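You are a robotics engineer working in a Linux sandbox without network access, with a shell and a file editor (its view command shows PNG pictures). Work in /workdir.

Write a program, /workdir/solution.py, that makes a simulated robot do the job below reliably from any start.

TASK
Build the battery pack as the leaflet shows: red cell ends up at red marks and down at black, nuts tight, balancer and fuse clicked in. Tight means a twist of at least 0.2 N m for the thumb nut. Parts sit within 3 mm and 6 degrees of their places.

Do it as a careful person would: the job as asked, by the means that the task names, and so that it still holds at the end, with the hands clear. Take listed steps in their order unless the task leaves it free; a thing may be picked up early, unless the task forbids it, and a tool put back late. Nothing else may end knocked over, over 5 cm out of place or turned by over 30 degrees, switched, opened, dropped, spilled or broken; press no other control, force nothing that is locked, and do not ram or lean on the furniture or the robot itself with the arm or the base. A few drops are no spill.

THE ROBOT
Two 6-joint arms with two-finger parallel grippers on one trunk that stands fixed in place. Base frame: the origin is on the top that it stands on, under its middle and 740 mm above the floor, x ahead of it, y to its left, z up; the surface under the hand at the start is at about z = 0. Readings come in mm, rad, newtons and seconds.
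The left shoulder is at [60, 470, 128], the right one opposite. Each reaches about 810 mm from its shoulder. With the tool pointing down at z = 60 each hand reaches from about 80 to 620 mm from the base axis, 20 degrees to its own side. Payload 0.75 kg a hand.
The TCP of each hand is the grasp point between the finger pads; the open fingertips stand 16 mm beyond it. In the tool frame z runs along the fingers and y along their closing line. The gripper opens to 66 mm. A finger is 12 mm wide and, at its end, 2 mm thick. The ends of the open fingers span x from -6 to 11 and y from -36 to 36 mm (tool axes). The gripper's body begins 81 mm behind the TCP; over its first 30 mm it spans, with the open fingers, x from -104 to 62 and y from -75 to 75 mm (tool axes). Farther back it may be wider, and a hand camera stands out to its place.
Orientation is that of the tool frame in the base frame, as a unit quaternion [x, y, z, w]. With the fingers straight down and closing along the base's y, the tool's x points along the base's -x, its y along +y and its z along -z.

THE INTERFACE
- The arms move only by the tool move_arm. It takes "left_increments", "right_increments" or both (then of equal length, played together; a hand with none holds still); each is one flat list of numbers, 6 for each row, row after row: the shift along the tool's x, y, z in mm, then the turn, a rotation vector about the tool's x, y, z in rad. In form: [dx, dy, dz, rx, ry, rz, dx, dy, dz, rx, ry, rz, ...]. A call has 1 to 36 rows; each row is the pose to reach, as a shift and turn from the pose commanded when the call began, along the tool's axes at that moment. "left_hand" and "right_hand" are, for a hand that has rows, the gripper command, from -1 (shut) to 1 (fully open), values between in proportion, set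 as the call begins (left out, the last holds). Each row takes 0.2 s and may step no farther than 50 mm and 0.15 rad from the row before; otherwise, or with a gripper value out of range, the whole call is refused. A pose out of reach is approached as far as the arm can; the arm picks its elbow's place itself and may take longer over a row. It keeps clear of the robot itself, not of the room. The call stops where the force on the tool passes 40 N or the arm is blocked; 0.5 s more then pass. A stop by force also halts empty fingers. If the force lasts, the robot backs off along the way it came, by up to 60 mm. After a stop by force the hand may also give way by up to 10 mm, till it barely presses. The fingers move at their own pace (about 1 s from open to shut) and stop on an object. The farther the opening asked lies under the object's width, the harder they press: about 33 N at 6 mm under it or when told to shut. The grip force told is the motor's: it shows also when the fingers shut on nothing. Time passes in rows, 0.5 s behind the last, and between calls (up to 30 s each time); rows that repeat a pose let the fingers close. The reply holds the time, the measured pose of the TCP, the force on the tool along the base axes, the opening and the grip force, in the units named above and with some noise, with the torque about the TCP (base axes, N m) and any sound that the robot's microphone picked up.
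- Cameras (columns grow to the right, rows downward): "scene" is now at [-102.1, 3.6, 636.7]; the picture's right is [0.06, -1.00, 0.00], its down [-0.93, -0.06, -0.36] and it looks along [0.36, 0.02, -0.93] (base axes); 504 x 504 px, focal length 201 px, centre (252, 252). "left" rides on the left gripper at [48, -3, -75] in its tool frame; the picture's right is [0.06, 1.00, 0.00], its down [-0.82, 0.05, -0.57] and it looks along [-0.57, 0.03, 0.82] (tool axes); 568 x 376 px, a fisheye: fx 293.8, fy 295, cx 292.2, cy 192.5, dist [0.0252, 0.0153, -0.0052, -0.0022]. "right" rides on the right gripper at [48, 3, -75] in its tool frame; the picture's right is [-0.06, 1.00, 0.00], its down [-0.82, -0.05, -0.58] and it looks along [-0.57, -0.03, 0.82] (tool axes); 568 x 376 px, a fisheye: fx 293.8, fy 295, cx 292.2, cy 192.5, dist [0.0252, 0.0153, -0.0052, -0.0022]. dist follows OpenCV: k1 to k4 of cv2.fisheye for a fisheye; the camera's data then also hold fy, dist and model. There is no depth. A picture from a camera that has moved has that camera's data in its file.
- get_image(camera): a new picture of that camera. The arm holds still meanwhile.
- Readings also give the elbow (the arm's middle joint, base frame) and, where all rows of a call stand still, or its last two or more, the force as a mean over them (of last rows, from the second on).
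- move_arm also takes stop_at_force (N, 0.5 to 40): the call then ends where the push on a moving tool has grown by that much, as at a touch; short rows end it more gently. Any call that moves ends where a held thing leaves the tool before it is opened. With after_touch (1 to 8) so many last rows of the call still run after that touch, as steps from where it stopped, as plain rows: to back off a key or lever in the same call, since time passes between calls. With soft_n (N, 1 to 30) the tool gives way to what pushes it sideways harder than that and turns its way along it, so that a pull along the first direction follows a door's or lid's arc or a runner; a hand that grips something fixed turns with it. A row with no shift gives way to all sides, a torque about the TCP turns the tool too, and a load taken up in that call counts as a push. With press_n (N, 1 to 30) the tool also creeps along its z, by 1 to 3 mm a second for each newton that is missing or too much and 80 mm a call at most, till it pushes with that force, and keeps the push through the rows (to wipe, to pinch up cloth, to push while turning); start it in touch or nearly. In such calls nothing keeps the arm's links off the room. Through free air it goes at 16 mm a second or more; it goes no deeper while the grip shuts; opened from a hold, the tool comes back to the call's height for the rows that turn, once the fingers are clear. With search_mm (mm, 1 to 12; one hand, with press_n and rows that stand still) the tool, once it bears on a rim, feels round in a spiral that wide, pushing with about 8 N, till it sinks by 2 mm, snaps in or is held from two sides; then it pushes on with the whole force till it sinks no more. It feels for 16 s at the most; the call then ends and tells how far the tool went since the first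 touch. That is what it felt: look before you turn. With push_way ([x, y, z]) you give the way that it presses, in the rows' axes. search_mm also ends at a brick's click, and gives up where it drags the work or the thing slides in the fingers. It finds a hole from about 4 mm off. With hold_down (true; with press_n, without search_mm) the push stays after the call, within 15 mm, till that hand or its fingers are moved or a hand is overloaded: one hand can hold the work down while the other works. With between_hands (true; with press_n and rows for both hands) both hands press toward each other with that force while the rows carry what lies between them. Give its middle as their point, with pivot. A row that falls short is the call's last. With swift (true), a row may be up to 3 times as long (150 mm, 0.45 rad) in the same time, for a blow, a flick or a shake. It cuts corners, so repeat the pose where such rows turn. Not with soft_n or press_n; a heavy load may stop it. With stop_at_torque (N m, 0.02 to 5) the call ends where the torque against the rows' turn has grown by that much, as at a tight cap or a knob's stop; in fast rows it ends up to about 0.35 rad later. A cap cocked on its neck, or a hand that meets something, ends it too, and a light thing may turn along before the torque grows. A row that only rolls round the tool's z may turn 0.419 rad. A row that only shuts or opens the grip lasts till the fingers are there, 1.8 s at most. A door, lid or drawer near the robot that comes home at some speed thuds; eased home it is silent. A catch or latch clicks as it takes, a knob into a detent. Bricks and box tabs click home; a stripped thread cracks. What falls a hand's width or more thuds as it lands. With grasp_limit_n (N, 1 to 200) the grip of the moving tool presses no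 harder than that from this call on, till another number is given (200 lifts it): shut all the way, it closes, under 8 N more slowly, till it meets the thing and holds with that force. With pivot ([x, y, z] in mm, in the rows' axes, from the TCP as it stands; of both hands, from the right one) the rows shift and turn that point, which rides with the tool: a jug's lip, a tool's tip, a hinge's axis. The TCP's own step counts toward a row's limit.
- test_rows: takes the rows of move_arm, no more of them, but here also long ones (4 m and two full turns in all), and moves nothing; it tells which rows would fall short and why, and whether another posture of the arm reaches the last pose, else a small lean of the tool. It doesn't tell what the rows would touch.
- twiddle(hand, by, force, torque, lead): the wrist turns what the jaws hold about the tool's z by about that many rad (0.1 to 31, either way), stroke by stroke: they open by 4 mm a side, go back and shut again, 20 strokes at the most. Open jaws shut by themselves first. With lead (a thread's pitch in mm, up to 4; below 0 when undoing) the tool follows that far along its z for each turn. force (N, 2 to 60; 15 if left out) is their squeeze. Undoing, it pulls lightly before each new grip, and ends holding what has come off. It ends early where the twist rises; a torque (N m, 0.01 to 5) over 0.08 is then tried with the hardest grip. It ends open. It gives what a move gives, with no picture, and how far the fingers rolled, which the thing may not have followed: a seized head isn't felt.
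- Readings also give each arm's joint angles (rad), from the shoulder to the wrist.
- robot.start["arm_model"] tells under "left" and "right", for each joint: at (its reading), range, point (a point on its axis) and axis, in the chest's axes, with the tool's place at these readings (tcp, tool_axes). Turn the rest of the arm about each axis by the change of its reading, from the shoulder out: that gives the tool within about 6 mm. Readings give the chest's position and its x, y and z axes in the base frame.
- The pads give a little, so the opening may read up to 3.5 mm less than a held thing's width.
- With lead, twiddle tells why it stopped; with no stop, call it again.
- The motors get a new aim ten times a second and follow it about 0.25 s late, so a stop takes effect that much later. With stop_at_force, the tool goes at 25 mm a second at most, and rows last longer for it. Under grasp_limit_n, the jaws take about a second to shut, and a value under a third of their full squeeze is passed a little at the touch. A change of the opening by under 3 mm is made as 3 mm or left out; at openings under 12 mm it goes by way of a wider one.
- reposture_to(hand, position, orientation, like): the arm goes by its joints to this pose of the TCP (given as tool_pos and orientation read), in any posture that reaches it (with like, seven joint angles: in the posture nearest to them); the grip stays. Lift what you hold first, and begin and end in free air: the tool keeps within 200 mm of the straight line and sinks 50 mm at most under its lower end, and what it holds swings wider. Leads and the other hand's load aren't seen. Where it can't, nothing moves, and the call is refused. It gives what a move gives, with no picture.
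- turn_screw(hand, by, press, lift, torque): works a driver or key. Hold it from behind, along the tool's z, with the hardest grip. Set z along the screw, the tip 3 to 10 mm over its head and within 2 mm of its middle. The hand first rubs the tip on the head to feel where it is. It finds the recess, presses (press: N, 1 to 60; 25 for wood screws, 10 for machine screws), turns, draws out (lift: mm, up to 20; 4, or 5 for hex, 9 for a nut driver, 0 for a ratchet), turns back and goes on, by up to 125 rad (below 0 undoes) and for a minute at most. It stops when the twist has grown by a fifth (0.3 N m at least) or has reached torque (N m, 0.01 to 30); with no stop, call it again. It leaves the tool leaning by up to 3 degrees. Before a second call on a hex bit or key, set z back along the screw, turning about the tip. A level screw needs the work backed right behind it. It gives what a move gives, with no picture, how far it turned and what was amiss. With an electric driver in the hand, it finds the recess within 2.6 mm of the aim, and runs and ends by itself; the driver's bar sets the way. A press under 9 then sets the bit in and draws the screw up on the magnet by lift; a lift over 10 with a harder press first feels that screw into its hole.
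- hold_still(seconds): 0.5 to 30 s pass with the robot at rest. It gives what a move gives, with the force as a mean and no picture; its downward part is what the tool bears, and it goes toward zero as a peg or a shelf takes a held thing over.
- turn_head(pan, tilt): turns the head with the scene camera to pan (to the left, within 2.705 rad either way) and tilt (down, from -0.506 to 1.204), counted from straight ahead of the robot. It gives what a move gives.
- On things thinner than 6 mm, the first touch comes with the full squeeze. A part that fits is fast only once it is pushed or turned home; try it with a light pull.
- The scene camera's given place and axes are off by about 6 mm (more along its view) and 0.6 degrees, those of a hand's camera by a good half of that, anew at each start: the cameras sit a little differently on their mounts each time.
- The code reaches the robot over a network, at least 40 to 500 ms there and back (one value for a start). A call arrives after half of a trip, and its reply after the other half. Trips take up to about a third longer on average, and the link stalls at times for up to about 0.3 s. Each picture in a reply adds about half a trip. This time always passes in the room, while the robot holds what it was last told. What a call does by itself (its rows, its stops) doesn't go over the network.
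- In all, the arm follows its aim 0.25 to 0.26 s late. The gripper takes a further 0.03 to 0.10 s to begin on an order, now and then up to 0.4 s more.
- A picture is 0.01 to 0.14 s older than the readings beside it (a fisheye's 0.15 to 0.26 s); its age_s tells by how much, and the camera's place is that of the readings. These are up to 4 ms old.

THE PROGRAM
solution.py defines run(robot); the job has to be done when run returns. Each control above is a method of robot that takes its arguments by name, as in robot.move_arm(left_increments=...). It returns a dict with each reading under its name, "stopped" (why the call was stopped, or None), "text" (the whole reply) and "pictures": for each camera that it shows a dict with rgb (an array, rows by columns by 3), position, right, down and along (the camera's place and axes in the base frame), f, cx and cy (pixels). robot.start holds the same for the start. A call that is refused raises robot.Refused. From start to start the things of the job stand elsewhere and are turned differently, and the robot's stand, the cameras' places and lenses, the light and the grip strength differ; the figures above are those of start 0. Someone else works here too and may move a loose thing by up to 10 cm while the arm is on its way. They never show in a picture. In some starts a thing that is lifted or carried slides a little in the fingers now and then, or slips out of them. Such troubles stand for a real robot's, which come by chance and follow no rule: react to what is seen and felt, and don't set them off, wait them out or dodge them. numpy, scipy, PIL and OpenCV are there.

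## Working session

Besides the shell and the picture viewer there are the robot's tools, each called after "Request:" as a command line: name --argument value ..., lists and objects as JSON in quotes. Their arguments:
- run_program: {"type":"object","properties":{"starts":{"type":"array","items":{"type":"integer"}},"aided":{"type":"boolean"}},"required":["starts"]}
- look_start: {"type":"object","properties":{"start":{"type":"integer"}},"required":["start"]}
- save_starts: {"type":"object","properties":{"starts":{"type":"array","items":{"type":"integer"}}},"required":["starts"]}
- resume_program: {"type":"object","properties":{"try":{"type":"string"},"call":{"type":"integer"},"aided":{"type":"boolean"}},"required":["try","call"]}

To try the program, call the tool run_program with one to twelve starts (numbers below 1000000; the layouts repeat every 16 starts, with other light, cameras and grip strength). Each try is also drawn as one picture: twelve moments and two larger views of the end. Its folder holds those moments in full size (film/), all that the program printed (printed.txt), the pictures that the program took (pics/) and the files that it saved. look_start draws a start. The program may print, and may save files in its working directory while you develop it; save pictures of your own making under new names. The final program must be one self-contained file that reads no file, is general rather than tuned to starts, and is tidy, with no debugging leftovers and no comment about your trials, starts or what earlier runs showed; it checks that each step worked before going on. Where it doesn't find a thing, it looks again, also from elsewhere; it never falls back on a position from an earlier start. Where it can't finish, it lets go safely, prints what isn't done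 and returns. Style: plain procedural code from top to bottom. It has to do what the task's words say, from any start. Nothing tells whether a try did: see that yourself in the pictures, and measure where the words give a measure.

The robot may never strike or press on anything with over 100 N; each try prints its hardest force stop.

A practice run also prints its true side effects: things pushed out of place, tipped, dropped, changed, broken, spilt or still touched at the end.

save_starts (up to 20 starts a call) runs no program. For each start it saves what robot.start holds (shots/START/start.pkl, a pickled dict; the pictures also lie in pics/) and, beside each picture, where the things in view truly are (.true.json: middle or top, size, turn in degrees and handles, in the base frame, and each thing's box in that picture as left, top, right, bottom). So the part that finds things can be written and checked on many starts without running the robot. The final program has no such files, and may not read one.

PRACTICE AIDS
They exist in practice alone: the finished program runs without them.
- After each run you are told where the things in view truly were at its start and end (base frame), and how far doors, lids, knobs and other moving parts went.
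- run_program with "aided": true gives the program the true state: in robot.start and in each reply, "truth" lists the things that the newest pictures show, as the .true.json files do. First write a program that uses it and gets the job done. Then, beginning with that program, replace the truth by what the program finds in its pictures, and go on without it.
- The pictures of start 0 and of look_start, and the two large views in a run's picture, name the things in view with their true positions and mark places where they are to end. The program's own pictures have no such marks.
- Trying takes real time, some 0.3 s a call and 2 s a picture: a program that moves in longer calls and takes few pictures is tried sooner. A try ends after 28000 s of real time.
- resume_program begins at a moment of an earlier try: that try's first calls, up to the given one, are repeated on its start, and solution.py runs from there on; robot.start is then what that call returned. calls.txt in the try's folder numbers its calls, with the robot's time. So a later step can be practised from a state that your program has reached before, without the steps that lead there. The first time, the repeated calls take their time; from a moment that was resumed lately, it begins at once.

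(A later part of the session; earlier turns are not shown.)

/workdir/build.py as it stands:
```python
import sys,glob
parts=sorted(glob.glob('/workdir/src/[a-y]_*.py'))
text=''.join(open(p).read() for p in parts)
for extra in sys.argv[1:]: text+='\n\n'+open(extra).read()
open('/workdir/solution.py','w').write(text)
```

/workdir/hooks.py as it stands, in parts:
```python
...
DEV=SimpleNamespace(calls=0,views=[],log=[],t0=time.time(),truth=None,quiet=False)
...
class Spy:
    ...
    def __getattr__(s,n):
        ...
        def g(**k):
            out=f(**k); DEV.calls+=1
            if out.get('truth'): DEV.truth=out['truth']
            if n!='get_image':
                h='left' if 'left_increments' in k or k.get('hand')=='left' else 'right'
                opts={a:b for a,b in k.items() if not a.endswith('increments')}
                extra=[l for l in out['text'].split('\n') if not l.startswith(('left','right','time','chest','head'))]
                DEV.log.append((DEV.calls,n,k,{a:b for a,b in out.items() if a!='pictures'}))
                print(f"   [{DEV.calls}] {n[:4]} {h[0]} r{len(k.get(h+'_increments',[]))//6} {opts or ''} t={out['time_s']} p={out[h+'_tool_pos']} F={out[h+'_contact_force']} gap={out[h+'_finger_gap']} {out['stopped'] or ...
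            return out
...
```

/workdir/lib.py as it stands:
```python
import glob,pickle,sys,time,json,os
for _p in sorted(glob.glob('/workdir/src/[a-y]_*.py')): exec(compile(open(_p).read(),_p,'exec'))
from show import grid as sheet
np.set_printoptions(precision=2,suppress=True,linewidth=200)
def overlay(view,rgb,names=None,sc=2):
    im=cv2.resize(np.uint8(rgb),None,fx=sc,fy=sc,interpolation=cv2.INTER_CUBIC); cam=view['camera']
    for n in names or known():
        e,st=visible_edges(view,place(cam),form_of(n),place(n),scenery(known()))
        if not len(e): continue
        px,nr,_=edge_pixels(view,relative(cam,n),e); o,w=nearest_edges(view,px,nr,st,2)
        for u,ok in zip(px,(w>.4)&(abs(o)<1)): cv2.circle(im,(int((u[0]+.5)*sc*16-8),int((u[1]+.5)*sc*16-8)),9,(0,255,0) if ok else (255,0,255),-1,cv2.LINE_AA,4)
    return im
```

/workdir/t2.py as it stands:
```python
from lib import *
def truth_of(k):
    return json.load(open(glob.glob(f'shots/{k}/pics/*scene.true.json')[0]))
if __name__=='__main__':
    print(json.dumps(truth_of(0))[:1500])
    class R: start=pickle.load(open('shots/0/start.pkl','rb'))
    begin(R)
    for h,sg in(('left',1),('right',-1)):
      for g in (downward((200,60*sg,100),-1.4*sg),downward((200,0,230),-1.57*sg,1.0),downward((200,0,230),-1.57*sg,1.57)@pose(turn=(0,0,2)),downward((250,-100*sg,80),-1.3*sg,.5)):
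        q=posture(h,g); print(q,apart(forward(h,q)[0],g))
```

```bash
cd /workdir; export OMP_NUM_THREADS=1; sed -n 1,60p t3.py | tail -32; timeout 400 python3 t3.py 0 2 4 6 8 10 12 14 2>&1 | cut -c1-420; grep -E '^(---|Setback|Stopped|Traceback|EVENT|The pack|Not seen|\w*Error)' /tmp/q1.txt | tr '\n' ';' | cut -c1-900
```

```text
        T=flat(*t['centre'][:2],t['foot_top_z'][0],(t['yaw']+90)*DEG)
        if t['tilt']>90: T=flat(0,0,70)@T@OVER
        put(n,T,None,0)
    view=make_view('scene',R.start['pictures']['scene'])
    keep={n:S.pose[n] for n in THINGS[4:]}
    for n in ('parts tray','cell tray'):
        if n not in known():
            for m in keep: S.pose[m]=NOWHERE
            if n=='cell tray':
                for cell, hole in zip(CELLS, TRAY_HOLES): put(cell, flat(*hole, 5), "cell tray", 0)
            find(view,n,rests_of(n),TABLE_SPOTS,least=.5)
            for m in keep: put(m,keep[m],None,0)
            T=place(n); yaw=yaw_of(T)
            if n=='cell tray': S.pose[n]=flat(*np.mean([keep[c][:2,3] for c in CELLS],0),0,yaw)
            else: yaw=yaw_of(keep['fuse']); S.pose[n]=flat(*keep['fuse'][:2,3],0,yaw)@flat(-42,-12,0)
    find(view, "leaflet", rests_of("leaflet"), grid(flat(380, 0, 0), 100, 260, 15), least=0.5)
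if __name__=='__main__':
  for k in map(int,sys.argv[1:]):
    setup(k); t=time.time(); out=[]
    for kind,seat in STEPS:
        if seat is None: continue
        n=next_part(kind,seat); ways=plan(n,seat); s=kind[:3]+':'
        if not ways:
            grip=grips_of(n)[0]
            on_bar = [apply(place("base"), (ROW, y, ON_BAR)) for y in range(-60, 61, 20) if "bar" in S.built]
            for spot in sorted([*on_bar, *free_spots()], key=lambda spot: abs(spot[1]) - 2 * spot[2])[:150]:
                T = flat(*spot, np.pi / 2)
                if all(best_turn(hand, n, T, grip.hand, grip.width + 16)[0] < 4 for hand in HANDS): 
                    put(n,T,None,0); s+=f'relay({spot[0]:.0f},{spot[1]:.0f},{spot[2]:.0f})'; ways=plan(n,seat); break
        s+='>'.join(f"{w.hand[0]}{w.grip.width:.0f}/{w.grip.price:.0f}" for w in ways) if ways else 'NONE'
        out.append(s); put(n,seat,'base',0); S.built[n]=seat
    print(k,'leaflet' in known(),' '.join(out),round(time.time()-t,1),flush=True)
0 True cel:l21/0 cel:l21/0 cel:l21/0 cel:l21/0 cel:l21/0 cel:l21/0>r21/0 fra:l32/0 lin:r16/2 lin:r16/0 lin:r16/0 bar:r32/1 nut:relay(229,6,109)l26/0 nut:r26/0 bal:r14/1 fus:r12/0 11.0
2 True cel:l21/0 cel:l21/0 cel:l21/0 cel:l21/0 cel:l21/0 cel:l21/0>r21/0 fra:l32/0 lin:r16/2 lin:r16/1 lin:r16/0 bar:r32/1 nut:relay(229,-4,109)l26/0 nut:r26/0 bal:r14/2 fus:r12/0 12.0
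4 True cel:l21/0 cel:l21/0 cel:l21/0 cel:l21/0 cel:l21/0 cel:l21/0>r21/0 fra:l32/0 lin:r16/1 lin:r16/0 lin:r16/0 bar:r32/0 nut:relay(193,-7,109)l26/0 nut:r26/0 bal:r14/1 fus:r12/0 12.9
6 True cel:l21/0 cel:l21/0 cel:l21/0 cel:l21/0 cel:l21/0 cel:l21/0>r21/0 fra:l32/0 lin:l16/2 lin:r16/1 lin:r16/0 bar:r32/1 nut:relay(222,34,109)l26/0 nut:r26/0 bal:r14/2 fus:r12/0 17.7
8 True cel:l21/0 cel:l21/0 cel:l21/1 cel:l21/0 cel:l21/1 cel:l21/0>r21/0 fra:l32/0 lin:r16/0 lin:r16/0 lin:r16/0 bar:r32/0 nut:relay(243,6,109)l26/0 nut:r26/0 bal:r44/0 fus:r12/0 15.5
10 True cel:l21/0 cel:l21/0 cel:l21/0 cel:l21/0 cel:l21/0 cel:l21/0>r21/0 fra:l32/0 lin:r16/2 lin:r16/1 lin:r16/0 bar:r32/1 nut:relay(236,-9,109)l26/0 nut:r26/0 bal:r14/1 fus:r12/0 18.1
12 True cel:l21/0 cel:l21/0 cel:l21/1 cel:l21/0 cel:l21/1 cel:l21/0>r21/0 fra:l32/0 lin:r16/0 lin:r16/0 lin:r16/0 bar:r32/0 nut:relay(210,9,109)l26/0 nut:r26/0 bal:r44/0 fus:r12/0 14.0
14 True cel:l21/0 cel:l21/0 cel:l21/1 cel:l21/0 cel:l21/1 cel:l21/0>r21/0 fra:l32/0 lin:r16/0 lin:r16/0 lin:r16/0 bar:r32/0 nut:relay(222,-5,109)l26/0 nut:r26/0 bal:r44/0 fus:r12/0 14.1
--- 0 cell;EVENT drop:cell:-110:-20:0:5 [ 60.  278.   10.4];Setback: the cell 1 slipped out;
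```

```bash
cd /workdir; pkill -f mock.py; for d in runs/026_start* runs/027_start* runs/025*; do echo $d $(grep -a '^real' $d/printed.txt) $(stat -c %y $d/printed.txt | cut -c12-19) $(stat -c %y $d/views/0000s.pkl 2>/dev/null| cut -c12-19); done; python3 build.py hooks.py dev1.py; python3 -c "import ast;ast.parse(open('solution.py').read())"
```

```text
runs/026_start16 real 2231 calls 444 13:34:22 12:57:12
runs/026_start17 real 3043 calls 653 13:48:35 12:57:56
runs/026_start18 real 1243 calls 242 13:18:11 12:57:30
runs/026_start19 real 1895 calls 406 13:28:44 12:57:11
runs/026_start20 real 2146 calls 428 13:33:16 12:57:33
runs/026_start21 real 1037 calls 192 13:15:09 12:57:56
runs/026_start22 real 7046 calls 1490 14:54:36 12:57:11
runs/026_start23 real 2939 calls 666 13:46:29 12:57:33
runs/026_start24 real 2150 calls 429 13:32:59 12:57:10
runs/026_start25 real 2329 calls 443 13:36:42 12:57:56
runs/026_start26 real 7507 calls 1645 15:03:01 12:57:58
runs/026_start27 real 1457 calls 316 13:21:48 12:57:33
runs/027_start18 real 299 calls 58 15:28:30 15:23:33
runs/027_start22 real 311 calls 60 15:28:47 15:23:37
runs/027_start26 real 327 calls 59 15:29:00 15:23:36
runs/027_start27 real 532 calls 104 15:32:27 15:23:36
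runs/025_start16 real 123 calls 29 12:56:13 12:54:10
```

```bash
cd /workdir; python3 - <<'E'
s=open('hooks.py').read()
s=s.replace("            out=f(**k); DEV.calls+=1\n","            if time.time()-DEV.t0>4200: raise TimeoutError('dev limit')\n            out=f(**k); DEV.calls+=1\n")
open('hooks.py','w').write(s)
E
rm -rf src_old7; cp -r src src_old7; python3 build.py hooks.py dev1.py
```

```text
(no output)
```

Request:
run_program --starts '[28,29,30,31,32,33,34,35,36,37,38,39]' --aided true

```text
start 28: the program ran to its end; ended at 801 s after 325 calls; force stops 0; side effects: none; picture: runs/028_start28/film.png
truly, at the start (base frame, mm): pack base middle [191.0, -33.0, 58.0], turned -85.0 degrees; round cell middle [219.0, 295.0, 40.0], turned -92.0 degrees; round cell middle [165.0, 349.0, 40.0], turned -42.0 degrees; round cell middle [162.0, 245.0, 40.0], turned 8.0 degrees; round cell middle [218.0, 243.0, 40.0], turned 58.0 degrees; round cell middle [164.0, 297.0, 40.0], turned 108.0 degrees; round cell middle [221.0, 347.0, 40.0], turned 158.0 degrees; cell frame middle [-15.0, 194.0, 12.0], turned -74.0 degrees; clamp bar middle [30.0, -181.0, 5.0], turned -94.0 degrees; cell link middle [183.0, -274.0, 15.0], turned -86.0 degrees; cell link middle [192.0, -346.0, 15.0], turned -82.0 degrees; cell link middle [201.0, -417.0, 15.0], turned -78.0 degrees; thumb nut middle [287.0, -379.0, 15.0], turned -83.0 degrees; thumb nut middle [258.0, -428.0, 15.0], turned -83.0 degrees; balancer module middle [262.0, -261.0, 30.0], turned -83.0 degrees; fuse middle [270.0, -324.0, 26.0], turned -83.0 degrees
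truly, at the end (base frame, mm): pack base middle [191.0, -33.0, 58.0], turned -85.0 degrees; round cell middle [212.0, -16.0, 50.0], turned -115.0 degrees; round cell middle [215.0, -46.0, 50.0], turned -79.0 degrees; round cell middle [206.0, 43.0, 50.0], turned 0.0 degrees; round cell middle [209.0, 14.0, 50.0], turned 35.0 degrees; round cell middle [217.0, -76.0, 50.0], turned 101.0 degrees; round cell middle [220.0, -106.0, 50.0], turned -85.0 degrees; cell frame middle [213.0, -31.0, 84.0], turned -85.0 degrees; clamp bar middle [30.0, -181.0, 5.0], turned -94.0 degrees; cell link middle [207.0, 29.0, 92.0], turned -85.0 degrees; cell link middle [213.0, -31.0, 92.0], turned -85.0 degrees; cell link middle [201.0, -416.0, 15.0], turned -78.0 degrees; thumb nut middle [287.0, -379.0, 15.0], turned -83.0 degrees; thumb nut middle [258.0, -428.0, 15.0], turned -83.0 degrees; balancer module middle [262.0, -261.0, 30.0], turned -83.0 degrees; fuse middle [270.0, -324.0, 26.0], turned -83.0 degrees
  step [-0.3 -0.7  0.  -0.1 -0.1  2. ] (0.3s)
   [323] move r r11 {'right_hand': 0.803030303030303} t=796.8 p=[204.9, -415.7, 83.9] F=[1.1, 0.3, 4.3] gap=59.9  
   <324> right offsets [ 0.  -0.3 -0.1 -0.7  1.2  0.4]
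   <324> parts tray: 1.00  step [-0.   0.4  1.1  0.1 -0.   0. ] (0.4s)
   <324> link 3: 0.26 NOT SEEN step [-0.  0.  0.  0. -0. -0.] (0.0s)
Setback: the link 3 isn't where it was
Stopped: the link 3 isn't where it was. Not done: link, bar, nut, nut, tight nuts, balancer, fuse
   [325] move r r10  t=800.9 p=[232.7, -375.0, 198.7] F=[-3.9, -2.0, -3.9] gap=59.9  
                                                                                                                                                                                                                                                                                                                                                                                                                                                                                                                                                                                                                                                                                                                                                                                                                                                                                                                                                                                                                                                                                                                                                                                                                                                                                                                                                                                                                                                                                                                                                                                                                                                                                                                                                                                                                                                                                                                                                                            
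real 1611 calls 325

start 29: the program ran to its end; ended at 1367 s after 664 calls; force stops 0; side effects: none; picture: runs/028_start29/film.png
truly, at the start (base frame, mm): pack base middle [205.0, 64.0, 58.0], turned -91.0 degrees; round cell middle [320.0, 368.0, 40.0], turned -95.0 degrees; round cell middle [269.0, 425.0, 40.0], turned -45.0 degrees; round cell middle [260.0, 321.0, 40.0], turned 5.0 degrees; round cell middle [316.0, 317.0, 40.0], turned 55.0 degrees; round cell middle [265.0, 373.0, 40.0], turned 105.0 degrees; round cell middle [325.0, 420.0, 40.0], turned 155.0 degrees; cell frame middle [29.0, 223.0, 12.0], turned -94.0 degrees; clamp bar middle [79.0, -161.0, 5.0], turned -92.0 degrees; cell link middle [173.0, -132.0, 15.0], turned -99.0 degrees; cell link middle [165.0, -204.0, 15.0], turned -95.0 degrees; cell link middle [157.0, -275.0, 15.0], turned -91.0 degrees; thumb nut middle [250.0, -258.0, 15.0], turned -96.0 degrees; thumb nut middle [210.0, -299.0, 15.0], turned -96.0 degrees; balancer module middle [253.0, -138.0, 30.0], turned -96.0 degrees; fuse middle [246.0, -200.0, 26.0], turned -96.0 degrees
truly, at the end (base frame, mm): pack base middle [205.0, 64.0, 58.0], turned -91.0 degrees; round cell middle [225.0, -11.0, 50.0], turned -86.0 degrees; cell frame middle [227.0, 63.0, 84.0], turned -91.0 degrees; clamp bar middle [228.0, 63.0, 104.0], turned -91.0 degrees; thumb nut middle [230.0, 171.0, 116.0], turned -124.0 degrees; thumb nut middle [225.0, -45.0, 116.0], turned -120.0 degrees; balancer module middle [171.0, 120.0, 34.0], turned -92.0 degrees; fuse middle [168.0, 10.0, 29.0], turned -92.0 degrees; cell carrier middle [291.0, 371.0, 12.0], turned -95.0 degrees; pack parts board middle [204.0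, -208.0, 11.0], turned -96.0 degrees; notebook middle [510.0, -420.0, 7.0], turned 5.0 degrees; safety goggles middle [510.0, 580.0, 37.0], turned -100.0 degrees; leaflet middle [434.0, 40.0, 133.0], turned -91.0 degrees
 p=[237.9, -370.7, 204.1] F=[3.7, -0.2, 2.3] gap=20.9  
   [662] move l r20 {'left_hand': 1.0} t=1360.2 p=[229.6, 56.8, 217.1] F=[-5.6, 12.0, -5.3] gap=65.9  
   <663> left offsets [-1.6 -0.9  1.   5.2  1.5  1.2]
   <663> base: 0.89  step [ 0.4 -0.9  1.2 -0.6  0.8 -0.1] (1.0s)
   <663> bar: 0.64  step [-0.7 -0.2  0.9  0.1 -0.5 -0. ] (0.1s)
   <663> balancer: 0.70  step [ 0.1  0.4 -0.4 -0.   0.1 -0.1] (0.1s)
   <663> fuse: 0.65  step [ 0.1  0.2 -0.7  0.   0.   0. ] (0.1s)
The pack is built.
   [664] move l r20  t=1366.9 p=[242.9, 387.8, 202.5] F=[3.8, -5.1, 4.5] gap=65.9  
                                                                                                                                                                                                                                                                                                                                                                                                                                                                                                                                                                                                                                                                                                                                                                                                                                                                                                                                                                                                                                                                                                                                                                                                                                                                                                                                                                                                                                                                                                                                                                                                                                                               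                                                                                                                                                                                                                                                                                                             
real 2910 calls 664

start 30: the program ran to its end; ended at 725 s after 337 calls; force stops 0; side effects: none; picture: runs/028_start30/film.png
truly, at the start (base frame, mm): pack base middle [203.0, -28.0, 58.0], turned -81.0 degrees; round cell middle [270.0, 217.0, 40.0], turned -119.0 degrees; round cell middle [246.0, 290.0, 40.0], turned -69.0 degrees; round cell middle [195.0, 199.0, 40.0], turned -19.0 degrees; round cell middle [244.0, 172.0, 40.0], turned 31.0 degrees; round cell middle [221.0, 244.0, 40.0], turned 81.0 degrees; round cell middle [295.0, 263.0, 40.0], turned 131.0 degrees; cell frame middle [50.0, 196.0, 12.0], turned -89.0 degrees; clamp bar middle [11.0, -180.0, 5.0], turned -109.0 degrees; cell link middle [182.0, -260.0, 15.0], turned -87.0 degrees; cell link middle [190.0, -331.0, 15.0], turned -83.0 degrees; cell link middle [197.0, -403.0, 15.0], turned -79.0 degrees; thumb nut middle [284.0, -367.0, 15.0], turned -84.0 degrees; thumb nut middle [254.0, -415.0, 15.0], turned -84.0 degrees; balancer module middle [262.0, -248.0, 30.0], turned -84.0 degrees; fuse middle [268.0, -311.0, 26.0], turned -84.0 degrees
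truly, at the end (base frame, mm): pack base middle [203.0, -28.0, 58.0], turned -81.0 degrees; round cell middle [223.0, -10.0, 50.0], turned -143.0 degrees; round cell middle [228.0, -39.0, 50.0], turned -108.0 degrees; round cell middle [214.0, 50.0, 50.0], turned -27.0 degrees; round cell middle [219.0, 20.0, 50.0], turned 9.0 degrees; round cell middle [232.0, -69.0, 50.0], turned 88.0 degrees; round cell middle [237.0, -98.0, 50.0], turned -77.0 degrees; cell frame middle [226.0, -24.0, 84.0], turned -81.0 degrees; clamp bar middle [11.0, -180.0, 5.0], turned -109.0 degrees; cell link middle [217.0, 36.0, 92.0], turned -81.0 degrees; cell link middle [226.0, -24.0, 92.0], turned -81.0 degrees; cell link middle [200.0, -419.0, 15.0], turned -78.0 degrees; thumb nut middle [284.0, -367.0, 15.0], turned -84.0 degrees; thumb nut middle [254.0, -415.0, 15.0], turned -84.0 degrees; balancer module middle [262.0, -248.0, 30.0], turned -84.0 degrees; fuse middle [268.0, -311.0, 26.0], turned -84.0 degrees
2 p=[203.7, -418.4, 46.6] F=[3.8, 4.0, -1.7] gap=60.0  
   [334] move r r4  t=717.6 p=[203.3, -419.7, 33.6] F=[1.5, -1.0, 2.9] gap=60.0  
   [335] move r r2 {'right_hand': -1.0} t=719.2 p=[202.6, -419.5, 32.5] F=[4.1, 2.8, 1.6] gap=22.8  
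   [336] move r r2 {'right_hand': 0.8181818181818181} t=721.5 p=[202.8, -420.0, 32.6] F=[-1.5, -1.0, 0.9] gap=59.6  
Setback: the fingers missed the link 1
Stopped: the fingers missed the link 1. Not done: link, bar, nut, nut, tight nuts, balancer, fuse
   [337] move r r14  t=725.0 p=[228.9, -382.9, 200.0] F=[-3.4, -3.1, -4.9] gap=59.6  
                                                                                                                                                                                                                                                                                                                                                                                                                                                                                                                                                                                                                                                                                                                                                                                                                                                                                                                                                                                                                                                                                                                                                                                                                                                                                                                                                                                                                                                                                                                                                                                                                                                                                                                                                                                                                                                                                                                                                                            
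real 1612 calls 337

start 31: the program ran to its end; ended at 1517 s after 709 calls; force stops 0; side effects: none; picture: runs/028_start31/film.png
truly, at the start (base frame, mm): pack base middle [185.0, 15.0, 58.0], turned -81.0 degrees; round cell middle [270.0, 285.0, 40.0], turned -104.0 degrees; round cell middle [228.0, 349.0, 40.0], turned -54.0 degrees; round cell middle [203.0, 248.0, 40.0], turned -4.0 degrees; round cell middle [257.0, 235.0, 40.0], turned 46.0 degrees; round cell middle [216.0, 299.0, 40.0], turned 96.0 degrees; round cell middle [283.0, 336.0, 40.0], turned 146.0 degrees; cell frame middle [59.0, 220.0, 12.0], turned -87.0 degrees; clamp bar middle [-7.0, -220.0, 5.0], turned -95.0 degrees; cell link middle [200.0, -270.0, 15.0], turned -81.0 degrees; cell link middle [215.0, -341.0, 15.0], turned -77.0 degrees; cell link middle [229.0, -411.0, 15.0], turned -73.0 degrees; thumb nut middle [312.0, -367.0, 15.0], turned -78.0 degrees; thumb nut middle [287.0, -418.0, 15.0], turned -78.0 degrees; balancer module middle [278.0, -251.0, 30.0], turned -78.0 degrees; fuse middle [291.0, -313.0, 26.0], turned -78.0 degrees
truly, at the end (base frame, mm): pack base middle [181.0, 9.0, 58.0], turned -81.0 degrees; round cell middle [200.0, 27.0, 50.0], turned -141.0 degrees; round cell middle [205.0, -2.0, 50.0], turned -76.0 degrees; round cell middle [192.0, 86.0, 50.0], turned -11.0 degrees; round cell middle [196.0, 57.0, 50.0], turned 9.0 degrees; round cell middle [210.0, -32.0, 50.0], turned 74.0 degrees; round cell middle [214.0, -61.0, 50.0], turned -75.0 degrees; cell frame middle [203.0, 13.0, 84.0], turned -81.0 degrees; clamp bar middle [203.0, 13.0, 104.0], turned -81.0 degrees; thumb nut middle [186.0, 119.0, 116.0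], turned 26.0 degrees; thumb nut middle [220.0, -94.0, 115.0], turned -78.0 degrees; balancer module middle [137.0, 58.0, 34.0], turned -81.0 degrees; fuse middle [154.0, -51.0, 30.0], turned -81.0 degrees; pack parts board middle [253.0, -334.0, 11.0], turned -78.0 degrees; cell carrier middle [242.0, 293.0, 12.0], turned -104.0 degrees; safety goggles middle [510.0, 480.0, 37.0], turned -100.0 degrees
5.4, -378.1, 195.8] F=[3.9, 4.1, 2.9] gap=37.7  
   [707] move l r23 {'left_hand': 1.0} t=1509.2 p=[208.0, 14.5, 223.2] F=[-5.2, 14.7, -5.5] gap=65.6  
   <708> left offsets [ 0.1 -0.6  0.4  0.9 -0.2  2.8]
   <708> base: 0.86  step [-4.4 -5.9  1.1 -0.6 -0.1 -0.1] (1.1s)
   <708> bar: 0.97  step [ 0.2 -0.2  0.4  0.1  0.1 -0.1] (0.1s)
   <708> balancer: 0.56  step [-0.  -0.2  0.2  0.3 -0.1 -0. ] (0.1s)
   <708> fuse: 0.22 NOT SEEN step [-0. -0.  0. -0.  0. -0.] (0.1s)
Not seen in place: fuse
   [709] move l r23  t=1516.6 p=[232.8, 381.3, 202.2] F=[2.7, -4.1, 2.6] gap=65.6  
                                                                                                                                                                                                                                                                                                                                                                                                                                                                                                                                                                                                                                                                                                                                                                                                                                                                                                                                                                                                                                                                                                                                                                                                                                                                                                                                                                                                                                                                     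                                                                                                                                                                                                                                                                                                                                                                                                                                                                                                       
real 3275 calls 709

start 32: the program ran to its end; ended at 1458 s after 663 calls; force stops 0; side effects: none; picture: runs/028_start32/film.png
truly, at the start (base frame, mm): pack base middle [205.0, 45.0, 58.0], turned -88.0 degrees; round cell middle [270.0, 328.0, 40.0], turned -113.0 degrees; round cell middle [238.0, 397.0, 40.0], turned -63.0 degrees; round cell middle [198.0, 301.0, 40.0], turned -13.0 degrees; round cell middle [250.0, 280.0, 40.0], turned 37.0 degrees; round cell middle [218.0, 349.0, 40.0], turned 87.0 degrees; round cell middle [290.0, 376.0, 40.0], turned 137.0 degrees; cell frame middle [45.0, 190.0, 12.0], turned -73.0 degrees; clamp bar middle [41.0, -235.0, 5.0], turned -83.0 degrees; cell link middle [148.0, -177.0, 15.0], turned -93.0 degrees; cell link middle [149.0, -249.0, 15.0], turned -89.0 degrees; cell link middle [149.0, -321.0, 15.0], turned -85.0 degrees; thumb nut middle [239.0, -293.0, 15.0], turned -90.0 degrees; thumb nut middle [204.0, -338.0, 15.0], turned -90.0 degrees; balancer module middle [228.0, -173.0, 30.0], turned -90.0 degrees; fuse middle [229.0, -236.0, 26.0], turned -90.0 degrees
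truly, at the end (base frame, mm): pack base middle [205.0, 45.0, 58.0], turned -88.0 degrees; round cell middle [227.0, 61.0, 50.0], turned -148.0 degrees; round cell middle [228.0, 31.0, 50.0], turned -113.0 degrees; round cell middle [229.0, 1.0, 50.0], turned 52.0 degrees; round cell middle [230.0, -29.0, 50.0], turned -83.0 degrees; cell frame middle [227.0, 46.0, 84.0], turned -88.0 degrees; clamp bar middle [227.0, 46.0, 104.0], turned -88.0 degrees; thumb nut middle [223.0, 154.0, 116.0], turned -120.0 degrees; thumb nut middle [231.0, -62.0, 116.0], turned -98.0 degrees; balancer module middle [167.0, 99.0, 34.0], turned -88.0 degrees; fuse middle [171.0, -11.0, 29.0], turned -87.0 degrees; cell carrier middle [243.0, 339.0, 12.0], turned -113.0 degrees; pack parts board middle [188.0, -250.0, 11.0], turned -90.0 degrees; safety goggles middle [510.0, 530.0, 37.0], turned -100.0 degrees; notebook middle [510.0, -470.0, 7.0], turned 5.0 degrees; leaflet middle [422.0, -105.0, 133.0], turned -99.0 degrees
5 p=[220.5, -381.3, 201.1] F=[2.9, 4.4, 1.7] gap=20.6  
   [661] move l r21 {'left_hand': 1.0} t=1449.8 p=[228.7, 43.9, 231.5] F=[-6.1, 12.9, -6.0] gap=66.1  
   <662> left offsets [-1.2  0.4  0.2  1.9  0.3 -2. ]
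   <662> base: 0.93  step [ 0.3  0.8  0.6  0.   0.1 -0. ] (1.2s)
   <662> bar: 0.77  step [ 0.3  0.1 -0.1 -0.1  0.2  0. ] (0.2s)
   <662> balancer: 0.78  step [-0.   0.   0.2  0.  -0.1 -0. ] (0.1s)
   <662> fuse: 0.71  step [ 0.   0.3 -0.6  0.1  0.1  0.1] (0.1s)
The pack is built.
   [663] move l r22  t=1457.3 p=[228.5, 382.7, 203.6] F=[3.7, -4.7, 2.4] gap=66.1  
                                                                                                                                                                                                                                                                                                                                                                                                                                                                                                                                                                                                                                                                                                                                                                                                                                                                                                                                                                                                                                                                                                                                                                                                                                                                                                                                                                                                                                                                                                                                                                                                                                                                                                                                                                                                                                                                                                                                                                            
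real 2952 calls 663

start 33: the program ran to its end; ended at 1125 s after 591 calls; force stops 0; side effects: none; picture: runs/028_start33/film.png
truly, at the start (base frame, mm): pack base middle [225.0, 102.0, 58.0], turned -113.0 degrees; round cell middle [292.0, 347.0, 40.0], turned -103.0 degrees; round cell middle [250.0, 411.0, 40.0], turned -53.0 degrees; round cell middle [226.0, 309.0, 40.0], turned -3.0 degrees; round cell middle [281.0, 297.0, 40.0], turned 47.0 degrees; round cell middle [238.0, 360.0, 40.0], turned 97.0 degrees; round cell middle [304.0, 398.0, 40.0], turned 147.0 degrees; cell frame middle [89.0, 233.0, 12.0], turned -91.0 degrees; clamp bar middle [0.0, -180.0, 5.0], turned -72.0 degrees; cell link middle [148.0, -163.0, 15.0], turned -75.0 degrees; cell link middle [170.0, -231.0, 15.0], turned -71.0 degrees; cell link middle [193.0, -299.0, 15.0], turned -67.0 degrees; thumb nut middle [270.0, -246.0, 15.0], turned -72.0 degrees; thumb nut middle [251.0, -299.0, 15.0], turned -72.0 degrees; balancer module middle [223.0, -135.0, 30.0], turned -72.0 degrees; fuse middle [243.0, -195.0, 26.0], turned -72.0 degrees
truly, at the end (base frame, mm): pack base middle [225.0, 103.0, 58.0], turned -113.0 degrees; round cell middle [252.0, 108.0, 50.0], turned -143.0 degrees; round cell middle [240.0, 80.0, 50.0], turned -138.0 degrees; round cell middle [275.0, 162.0, 50.0], turned -59.0 degrees; round cell middle [263.0, 135.0, 50.0], turned -9.0 degrees; round cell middle [227.0, 52.0, 50.0], turned 57.0 degrees; round cell middle [216.0, 25.0, 50.0], turned -99.0 degrees; cell frame middle [246.0, 94.0, 84.0], turned -113.0 degrees; clamp bar middle [246.0, 94.0, 104.0], turned -113.0 degrees; thumb nut middle [288.0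, 193.0, 116.0], turned 76.0 degrees; thumb nut middle [202.0, -5.0, 115.0], turned -134.0 degrees; balancer module middle [214.0, 168.0, 34.0], turned 66.0 degrees; fuse middle [170.0, 66.0, 30.0], turned -113.0 degrees; cell carrier middle [264.0, 354.0, 12.0], turned -103.0 degrees; pack parts board middle [208.0, -218.0, 11.0], turned -72.0 degrees; notebook middle [510.0, -420.0, 7.0], turned 5.0 degrees
.4, -376.9, 198.8] F=[3.4, 3.5, 2.7] gap=20.9  
   [589] move l r17 {'left_hand': 1.0} t=1120.0 p=[252.9, 102.7, 234.3] F=[-6.6, 11.5, -6.1] gap=65.7  
   <590> left offsets [-0.2  0.2 -0.   2.3 -0.6 -2.6]
   <590> base: 0.91  step [ 1.  -0.8  0.  -0.2  0.2  0.2] (0.9s)
   <590> bar: 0.96  step [-0.1 -0.4  0.6  0.2 -0.1 -0.1] (0.1s)
   <590> balancer: 0.62  step [ 0.  -0.7 -0.5 -0.3 -0.  -0.1] (0.1s)
   <590> fuse: 0.49 NOT SEEN step [-0. -0.  0.  0. -0.  0.] (0.1s)
Not seen in place: fuse
   [591] move l r17  t=1125.3 p=[231.5, 388.6, 199.0] F=[4.6, -4.1, 3.9] gap=65.7  
                                                                                                                                                                                                                                                                                                                                                                                                                                                                                                                                                                                                                                                                                                                                                                                                                                                                                                                                                                                                                                                                                                                                                                                                                                                                                                                                                                                                                                                                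                                                                                                                                                                                                                                                                                                                                                                                                                                                                                                            
real 2485 calls 591

start 34: the program ran to its end; ended at 1150 s after 611 calls; force stops 0; side effects: none; picture: runs/028_start34/film.png
truly, at the start (base frame, mm): pack base middle [206.0, 56.0, 58.0], turned -89.0 degrees; round cell middle [230.0, 305.0, 40.0], turned -84.0 degrees; round cell middle [169.0, 351.0, 40.0], turned -34.0 degrees; round cell middle [179.0, 248.0, 40.0], turned 16.0 degrees; round cell middle [235.0, 253.0, 40.0], turned 66.0 degrees; round cell middle [174.0, 300.0, 40.0], turned 116.0 degrees; round cell middle [224.0, 357.0, 40.0], turned 166.0 degrees; cell frame middle [21.0, 209.0, 12.0], turned -119.0 degrees; clamp bar middle [32.0, -236.0, 5.0], turned -91.0 degrees; cell link middle [196.0, -173.0, 15.0], turned -106.0 degrees; cell link middle [179.0, -243.0, 15.0], turned -102.0 degrees; cell link middle [163.0, -313.0, 15.0], turned -98.0 degrees; thumb nut middle [257.0, -308.0, 15.0], turned -103.0 degrees; thumb nut middle [212.0, -344.0, 15.0], turned -103.0 degrees; balancer module middle [275.0, -189.0, 30.0], turned -103.0 degrees; fuse middle [260.0, -250.0, 26.0], turned -103.0 degrees
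truly, at the end (base frame, mm): pack base middle [206.0, 56.0, 58.0], turned -89.0 degrees; round cell middle [229.0, 12.0, 50.0], turned -118.0 degrees; round cell middle [228.0, 42.0, 50.0], turned -83.0 degrees; round cell middle [226.0, 132.0, 50.0], turned -4.0 degrees; round cell middle [227.0, 102.0, 50.0], turned 31.0 degrees; round cell middle [227.0, 72.0, 50.0], turned 97.0 degrees; round cell middle [230.0, -18.0, 50.0], turned -91.0 degrees; cell frame middle [228.0, 57.0, 84.0], turned -89.0 degrees; clamp bar middle [228.0, 57.0, 104.0], turned -88.0 degrees; thumb nut middle [225.0, 165.0, 116.0], turned -108.0 degrees; thumb nut middle [231.0, -51.0, 116.0], turned -132.0 degrees; balancer module middle [168.0, 111.0, 34.0], turned -89.0 degrees; fuse middle [171.0, 1.0, 30.0], turned -89.0 degrees; cell carrier middle [201.0, 303.0, 12.0], turned -84.0 degrees; pack parts board middle [218.0, -253.0, 11.0], turned -103.0 degrees; safety goggles middle [510.0, 530.0, 37.0], turned -100.0 degrees
3 p=[226.2, -387.3, 200.8] F=[4.0, 3.9, 3.1] gap=20.8  
   [609] move l r21 {'left_hand': 1.0} t=1143.3 p=[235.2, 61.6, 236.7] F=[-6.0, 11.8, -6.8] gap=66.0  
   <610> left offsets [ 0.8 -0.4  1.  -2.6 -2.4  1.2]
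   <610> base: 0.93  step [-0.2 -0.4  1.  -0.3  0.4 -0.1] (1.1s)
   <610> bar: 0.65  step [-0.3  0.3  0.4 -0.1 -0.2  0.2] (0.1s)
   <610> balancer: 0.91  step [ 0.1  0.5 -0.1  0.1 -0.1 -0.1] (0.1s)
   <610> fuse: 0.55  step [ 0.1  0.1 -0.3  0.1 -0.1 -0.1] (0.1s)
The pack is built.
   [611] move l r21  t=1149.8 p=[220.1, 379.2, 200.1] F=[3.7, -3.6, 3.0] gap=66.0  
                                                                                                                                                                                                                                                                                                                                                                                                                                                                                                                                                                                                                                                                                                                                                                                                                                                                                                                                                                                                                                                                                                                                                                                                                                                                                                                                                                                                                                                                                                                                                                                                                                                                                                                                                                                                                                                                                                                                                                            
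real 2534 calls 611

start 35: the program ran to its end; ended at 1057 s after 551 calls; force stops 0; side effects: none; picture: runs/028_start35/film.png
truly, at the start (base frame, mm): pack base middle [170.0, 107.0, 58.0], turned -95.0 degrees; round cell middle [254.0, 369.0, 40.0], turned -96.0 degrees; round cell middle [204.0, 426.0, 40.0], turned -46.0 degrees; round cell middle [194.0, 322.0, 40.0], turned 4.0 degrees; round cell middle [249.0, 317.0, 40.0], turned 54.0 degrees; round cell middle [199.0, 374.0, 40.0], turned 104.0 degrees; round cell middle [259.0, 421.0, 40.0], turned 154.0 degrees; cell frame middle [50.0, 226.0, 12.0], turned -94.0 degrees; clamp bar middle [26.0, -198.0, 5.0], turned -123.0 degrees; cell link middle [178.0, -188.0, 15.0], turned -74.0 degrees; cell link middle [201.0, -256.0, 15.0], turned -70.0 degrees; cell link middle [225.0, -324.0, 15.0], turned -66.0 degrees; thumb nut middle [301.0, -269.0, 15.0], turned -71.0 degrees; thumb nut middle [283.0, -323.0, 15.0], turned -71.0 degrees; balancer module middle [252.0, -159.0, 30.0], turned -71.0 degrees; fuse middle [273.0, -219.0, 26.0], turned -71.0 degrees
truly, at the end (base frame, mm): pack base middle [170.0, 107.0, 58.0], turned -95.0 degrees; round cell middle [185.0, 30.0, 50.0], turned -90.0 degrees; cell frame middle [193.0, 105.0, 84.0], turned -95.0 degrees; clamp bar middle [193.0, 105.0, 104.0], turned -95.0 degrees; thumb nut middle [202.0, 212.0, 116.0], turned 46.0 degrees; thumb nut middle [182.0, -3.0, 116.0], turned -66.0 degrees; balancer module middle [140.0, 165.0, 34.0], turned -95.0 degrees; fuse middle [129.0, 56.0, 29.0], turned -96.0 degrees; cell carrier middle [225.0, 372.0, 12.0], turned -96.0 degrees; pack parts board middle [238.0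, -244.0, 11.0], turned -70.0 degrees; notebook middle [510.0, -420.0, 7.0], turned 5.0 degrees; safety goggles middle [510.0, 580.0, 37.0], turned -100.0 degrees; leaflet middle [471.0, 79.0, 133.0], turned -90.0 degrees
9 p=[226.0, -370.9, 200.0] F=[4.8, 3.9, 2.4] gap=20.9  
   [549] move l r19 {'left_hand': 1.0} t=1051.3 p=[196.2, 107.2, 225.4] F=[-2.8, 5.9, -3.5] gap=65.9  
   <550> left offsets [-0.1 -0.4  0.3  1.   0.2 -4.6]
   <550> base: 0.92  step [-0.8  0.8  0.8  0.   0.5 -0. ] (0.8s)
   <550> bar: 0.92  step [-0.6 -0.2  1.   0.1 -0.5 -0. ] (0.1s)
   <550> balancer: 0.92  step [ 0.   0.3 -0.  -0.1 -0.1 -0.1] (0.1s)
   <550> fuse: 0.65  step [ 0.  -0.   0.1  0.1 -0.1 -0. ] (0.0s)
The pack is built.
   [551] move l r19  t=1056.8 p=[231.3, 382.8, 201.6] F=[4.9, -4.5, 3.2] gap=65.9  
                                                                                                                                                                                                                                                                                                                                                                                                                                                                                                                                                                                                                                                                                                                                                                                                                                                                                                                                                                                                                                                                                                                                                                                                                                                                                                                                                                                                                                                                                                                                                                                                                                                               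                                                                                                                                                                                                                                                                                                             
real 2362 calls 551

start 36: the program ran to its end; ended at 1158 s after 575 calls; force stops 0; side effects: none; picture: runs/028_start36/film.png
truly, at the start (base frame, mm): pack base middle [174.0, 16.0, 58.0], turned -98.0 degrees; round cell middle [210.0, 306.0, 40.0], turned -83.0 degrees; round cell middle [148.0, 351.0, 40.0], turned -33.0 degrees; round cell middle [160.0, 248.0, 40.0], turned 17.0 degrees; round cell middle [216.0, 254.0, 40.0], turned 67.0 degrees; round cell middle [154.0, 300.0, 40.0], turned 117.0 degrees; round cell middle [204.0, 358.0, 40.0], turned 167.0 degrees; cell frame middle [51.0, 210.0, 12.0], turned -98.0 degrees; clamp bar middle [-4.0, -233.0, 5.0], turned -101.0 degrees; cell link middle [123.0, -214.0, 15.0], turned -72.0 degrees; cell link middle [148.0, -282.0, 15.0], turned -68.0 degrees; cell link middle [174.0, -349.0, 15.0], turned -64.0 degrees; thumb nut middle [249.0, -292.0, 15.0], turned -69.0 degrees; thumb nut middle [232.0, -346.0, 15.0], turned -69.0 degrees; balancer module middle [197.0, -183.0, 30.0], turned -69.0 degrees; fuse middle [219.0, -242.0, 26.0], turned -69.0 degrees
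truly, at the end (base frame, mm): pack base middle [174.0, 14.0, 58.0], turned -98.0 degrees; round cell middle [185.0, -63.0, 50.0], turned 175.0 degrees; cell frame middle [196.0, 11.0, 84.0], turned -98.0 degrees; clamp bar middle [196.0, 11.0, 104.0], turned -98.0 degrees; thumb nut middle [211.0, 118.0, 116.0], turned 77.0 degrees; thumb nut middle [180.0, -96.0, 116.0], turned -93.0 degrees; balancer module middle [146.0, 74.0, 34.0], turned -98.0 degrees; fuse middle [130.0, -35.0, 30.0], turned -99.0 degrees; cell carrier middle [181.0, 303.0, 12.0], turned -83.0 degrees; pack parts board middle [187.0, -267.0, 11.0], turned -70.0 degrees; safety goggles middle [460.0, 530.0, 37.0], turned -100.0 degrees; notebook middle [460.0, -470.0, 7.0], turned 5.0 degrees; leaflet middle [442.0, 45.0, 133.0], turned -90.0 degrees
4 p=[217.4, -381.9, 200.2] F=[1.6, 3.7, 0.5] gap=20.8  
   [573] move l r22 {'left_hand': 1.0} t=1150.7 p=[198.5, 30.5, 235.9] F=[-5.6, 13.7, -6.8] gap=66.0  
   <574> left offsets [-0.5  0.1  0.6 -0.4  0.5  3.2]
   <574> base: 0.92  step [-0.3  0.1  1.5 -0.  -0.   0.1] (1.2s)
   <574> bar: 0.76  step [ 0.8 -0.  -0.6 -0.   0.5 -0.1] (0.2s)
   <574> balancer: 0.68  step [ 0.   0.3 -0.3 -0.1  0.1 -0. ] (0.1s)
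   <574> fuse: 0.60  step [-0.2  0.1 -0.6  0.1  0.7  0. ] (0.1s)
The pack is built.
   [575] move l r22  t=1157.8 p=[231.9, 377.1, 204.7] F=[3.6, -4.1, 3.3] gap=66.0  
                                                                                                                                                                                                                                                                                                                                                                                                                                                                                                                                                                                                                                                                                                                                                                                                                                                                                                                                                                                                                                                                                                                                                                                                                                                                                                                                                                                                                                                                                                                                                                                                                                                                                                                                                                                                                                                                                                                                                                            
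real 2509 calls 575

start 37: the program ran to its end; ended at 1221 s after 626 calls; force stops 0; side effects: none; picture: runs/028_start37/film.png
truly, at the start (base frame, mm): pack base middle [202.0, 16.0, 58.0], turned -83.0 degrees; round cell middle [190.0, 283.0, 40.0], turned -98.0 degrees; round cell middle [142.0, 342.0, 40.0], turned -48.0 degrees; round cell middle [127.0, 239.0, 40.0], turned 2.0 degrees; round cell middle [182.0, 231.0, 40.0], turned 52.0 degrees; round cell middle [134.0, 291.0, 40.0], turned 102.0 degrees; round cell middle [197.0, 334.0, 40.0], turned 152.0 degrees; cell frame middle [39.0, 184.0, 12.0], turned -75.0 degrees; clamp bar middle [23.0, -212.0, 5.0], turned -117.0 degrees; cell link middle [214.0, -193.0, 15.0], turned -88.0 degrees; cell link middle [221.0, -264.0, 15.0], turned -84.0 degrees; cell link middle [227.0, -336.0, 15.0], turned -80.0 degrees; thumb nut middle [314.0, -301.0, 15.0], turned -85.0 degrees; thumb nut middle [284.0, -349.0, 15.0], turned -85.0 degrees; balancer module middle [293.0, -182.0, 30.0], turned -85.0 degrees; fuse middle [299.0, -245.0, 26.0], turned -85.0 degrees
truly, at the end (base frame, mm): pack base middle [203.0, 16.0, 58.0], turned -83.0 degrees; round cell middle [223.0, 33.0, 50.0], turned -114.0 degrees; round cell middle [226.0, 4.0, 50.0], turned -62.0 degrees; round cell middle [216.0, 93.0, 50.0], turned 2.0 degrees; round cell middle [219.0, 63.0, 50.0], turned 37.0 degrees; round cell middle [230.0, -27.0, 50.0], turned 132.0 degrees; round cell middle [234.0, -56.0, 50.0], turned -64.0 degrees; cell frame middle [225.0, 19.0, 84.0], turned -83.0 degrees; clamp bar middle [225.0, 19.0, 104.0], turned -83.0 degrees; thumb nut middle [211.0, 126.0, 116.0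], turned -80.0 degrees; thumb nut middle [237.0, -89.0, 115.0], turned -97.0 degrees; balancer module middle [160.0, 66.0, 34.0], turned -83.0 degrees; fuse middle [173.0, -43.0, 29.0], turned -84.0 degrees; cell carrier middle [161.0, 289.0, 12.0], turned -98.0 degrees; pack parts board middle [260.0, -261.0, 11.0], turned -84.0 degrees; safety goggles middle [510.0, 480.0, 37.0], turned -100.0 degrees
9 p=[227.4, -374.6, 197.1] F=[3.7, 3.7, 3.9] gap=20.9  
   [624] move l r22 {'left_hand': 1.0} t=1214.1 p=[225.6, 26.1, 219.7] F=[-4.7, 12.7, -4.2] gap=65.9  
   <625> left offsets [-1.6 -0.3  0.3  4.5 -0.   1.4]
   <625> base: 0.92  step [ 1.7 -0.3  1.2 -0.1 -0.2 -0.1] (1.2s)
   <625> bar: 0.73  step [ 0.2 -0.   0.1  0.   0.1 -0. ] (0.1s)
   <625> balancer: 0.87  step [ 0.4  0.2 -1.4  0.   0.3 -0. ] (0.1s)
   <625> fuse: 0.72  step [ 0.   0.2 -0.5 -0.  -0.1  0. ] (0.1s)
The pack is built.
   [626] move l r23  t=1221.0 p=[233.3, 390.6, 200.7] F=[4.5, -3.5, 2.8] gap=65.9  
                                                                                                                                                                                                                                                                                                                                                                                                                                                                                                                                                                                                                                                                                                                                                                                                                                                                                                                                                                                                                                                                                                                                                                                                                                                                                                                                                                                                                                                                     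                                                                                                                                                                                                                                                                                                                                                                                                                                                                                                       
real 2612 calls 626

start 38: the program ran to its end; ended at 1273 s after 605 calls; force stops 0; side effects: none; picture: runs/028_start38/film.png
truly, at the start (base frame, mm): pack base middle [203.0, 95.0, 58.0], turned -93.0 degrees; round cell middle [250.0, 348.0, 40.0], turned -102.0 degrees; round cell middle [207.0, 411.0, 40.0], turned -52.0 degrees; round cell middle [184.0, 309.0, 40.0], turned -2.0 degrees; round cell middle [239.0, 297.0, 40.0], turned 48.0 degrees; round cell middle [195.0, 360.0, 40.0], turned 98.0 degrees; round cell middle [261.0, 399.0, 40.0], turned 148.0 degrees; cell frame middle [-13.0, 224.0, 12.0], turned -96.0 degrees; clamp bar middle [64.0, -237.0, 5.0], turned -85.0 degrees; cell link middle [151.0, -152.0, 15.0], turned -84.0 degrees; cell link middle [162.0, -223.0, 15.0], turned -80.0 degrees; cell link middle [173.0, -294.0, 15.0], turned -76.0 degrees; thumb nut middle [258.0, -254.0, 15.0], turned -81.0 degrees; thumb nut middle [230.0, -304.0, 15.0], turned -81.0 degrees; balancer module middle [229.0, -137.0, 30.0], turned -81.0 degrees; fuse middle [239.0, -199.0, 26.0], turned -81.0 degrees
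truly, at the end (base frame, mm): pack base middle [203.0, 95.0, 58.0], turned -93.0 degrees; round cell middle [221.0, 19.0, 50.0], turned -87.0 degrees; cell frame middle [226.0, 94.0, 84.0], turned -93.0 degrees; clamp bar middle [225.0, 94.0, 104.0], turned -93.0 degrees; thumb nut middle [232.0, 202.0, 116.0], turned -106.0 degrees; thumb nut middle [219.0, -14.0, 115.0], turned -137.0 degrees; balancer module middle [171.0, 153.0, 35.0], turned -93.0 degrees; fuse middle [164.0, 43.0, 29.0], turned -93.0 degrees; cell carrier middle [222.0, 354.0, 12.0], turned -102.0 degrees; pack parts board middle [202.0, -217.0, 11.0], turned -81.0 degrees; notebook middle [510.0, -420.0, 7.0], turned 5.0 degrees; safety goggles middle [510.0, 580.0, 37.0], turned -100.0 degrees; leaflet middle [481.0, 53.0, 133.0], turned -85.0 degrees
.0 p=[234.0, -376.4, 197.9] F=[4.1, 4.5, 2.6] gap=20.8  
   [603] move l r19 {'left_hand': 1.0} t=1266.7 p=[219.8, 95.1, 232.6] F=[-4.9, 9.7, -3.9] gap=65.9  
   <604> left offsets [ 0.6  0.7  0.  -1.   0.4  0.4]
   <604> base: 0.93  step [-0.6  0.6  0.4 -0.   0.  -0.1] (1.0s)
   <604> bar: 0.52  step [ 1.   0.5 -0.5 -0.2  0.7  0.1] (0.1s)
   <604> balancer: 0.75  step [ 0.1  0.1 -0.5  0.1  0.1 -0.1] (0.1s)
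   <604> fuse: 0.53  step [-0.1  0.2 -0.7  0.   0.5  0.2] (0.1s)
The pack is built.
   [605] move l r19  t=1273.1 p=[228.8, 378.1, 203.7] F=[2.7, -4.0, 2.9] gap=65.9  
                                                                                                                                                                                                                                                                                                                                                                                                                                                                                                                                                                                                                                                                                                                                                                                                                                                                                                                                                                                                                                                                                                                                                                                                                                                                                                                                                                                                                                                                                                                                                                                                                                                                                                                                                                                                                                                                                                                                                                            
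real 2732 calls 605

start 39: the program ran to its end; ended at 1167 s after 534 calls; force stops 0; side effects: none; picture: runs/028_start39/film.png
truly, at the start (base frame, mm): pack base middle [209.0, 47.0, 58.0], turned -76.0 degrees; round cell middle [259.0, 353.0, 40.0], turned -56.0 degrees; round cell middle [183.0, 364.0, 40.0], turned -6.0 degrees; round cell middle [242.0, 278.0, 40.0], turned 44.0 degrees; round cell middle [288.0, 310.0, 40.0], turned 94.0 degrees; round cell middle [213.0, 321.0, 40.0], turned 144.0 degrees; round cell middle [230.0, 396.0, 40.0], turned -166.0 degrees; cell frame middle [19.0, 198.0, 12.0], turned -83.0 degrees; clamp bar middle [23.0, -211.0, 5.0], turned -80.0 degrees; cell link middle [165.0, -171.0, 15.0], turned -101.0 degrees; cell link middle [155.0, -242.0, 15.0], turned -97.0 degrees; cell link middle [146.0, -314.0, 15.0], turned -93.0 degrees; thumb nut middle [238.0, -299.0, 15.0], turned -98.0 degrees; thumb nut middle [198.0, -339.0, 15.0], turned -98.0 degrees; balancer module middle [245.0, -179.0, 30.0], turned -98.0 degrees; fuse middle [236.0, -241.0, 26.0], turned -98.0 degrees
truly, at the end (base frame, mm): pack base middle [209.0, 47.0, 58.0], turned -76.0 degrees; round cell middle [241.0, 9.0, 50.0], turned -91.0 degrees; round cell middle [234.0, 38.0, 50.0], turned -42.0 degrees; round cell middle [212.0, 125.0, 50.0], turned 24.0 degrees; round cell middle [220.0, 96.0, 50.0], turned 59.0 degrees; round cell middle [226.0, 67.0, 50.0], turned 124.0 degrees; round cell middle [248.0, -20.0, 50.0], turned -145.0 degrees; cell frame middle [230.0, 53.0, 84.0], turned -76.0 degrees; clamp bar middle [230.0, 52.0, 104.0], turned -76.0 degrees; thumb nut middle [204.0, 157.0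, 116.0], turned 57.0 degrees; thumb nut middle [213.0, -283.0, 15.0], turned -92.0 degrees; balancer module middle [245.0, -179.0, 30.0], turned -98.0 degrees; fuse middle [236.0, -241.0, 26.0], turned -98.0 degrees; safety goggles middle [510.0, 530.0, 37.0], turned -100.0 degrees; notebook middle [510.0, -470.0, 7.0], turned 5.0 degrees; cell carrier middle [235.0, 338.0, 12.0], turned -56.0 degrees
1.2, -3.1] gap=65.9  
   <534> left offsets [ 1.7  0.1  0.1 -2.7 -1.  -3.5]
   <534> cell tray: out of sight
   <534> FIND cell tray 0 [236.8 336.8  -0. ] (0.1s)
   <534> FIND nut 2 0 [    0.     0. -5000.] (0.1s)
   <534> FIND nut 2 0 [    0.     0. -5000.] (0.0s)
   <534> FIND nut 2 0 [    0.     0. -5000.] (0.0s)
   <534> FIND nut 2 0 [    0.     0. -5000.] (0.0s)
   <534> FIND nut 2 0 [    0.     0. -5000.] (0.0s)
   <534> FIND nut 2 0 [    0.     0. -5000.] (0.0s)
Setback: the nut 2 isn't found
Stopped: the nut 2 isn't found. Not done: nut, tight nuts, balancer, fuse
                                                                                                                                                                                                                                                                                                                                                                                                                                                                                                                                                                                                                                                                                                                                                                                                                                                                                                                                                                                                                                                                                                                                                                                                                                                                                                                                                                                                                                                                       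                                                                                                                                                                                                                                                                                                                                                                                                                                                                                                     
real 2341 calls 534
```

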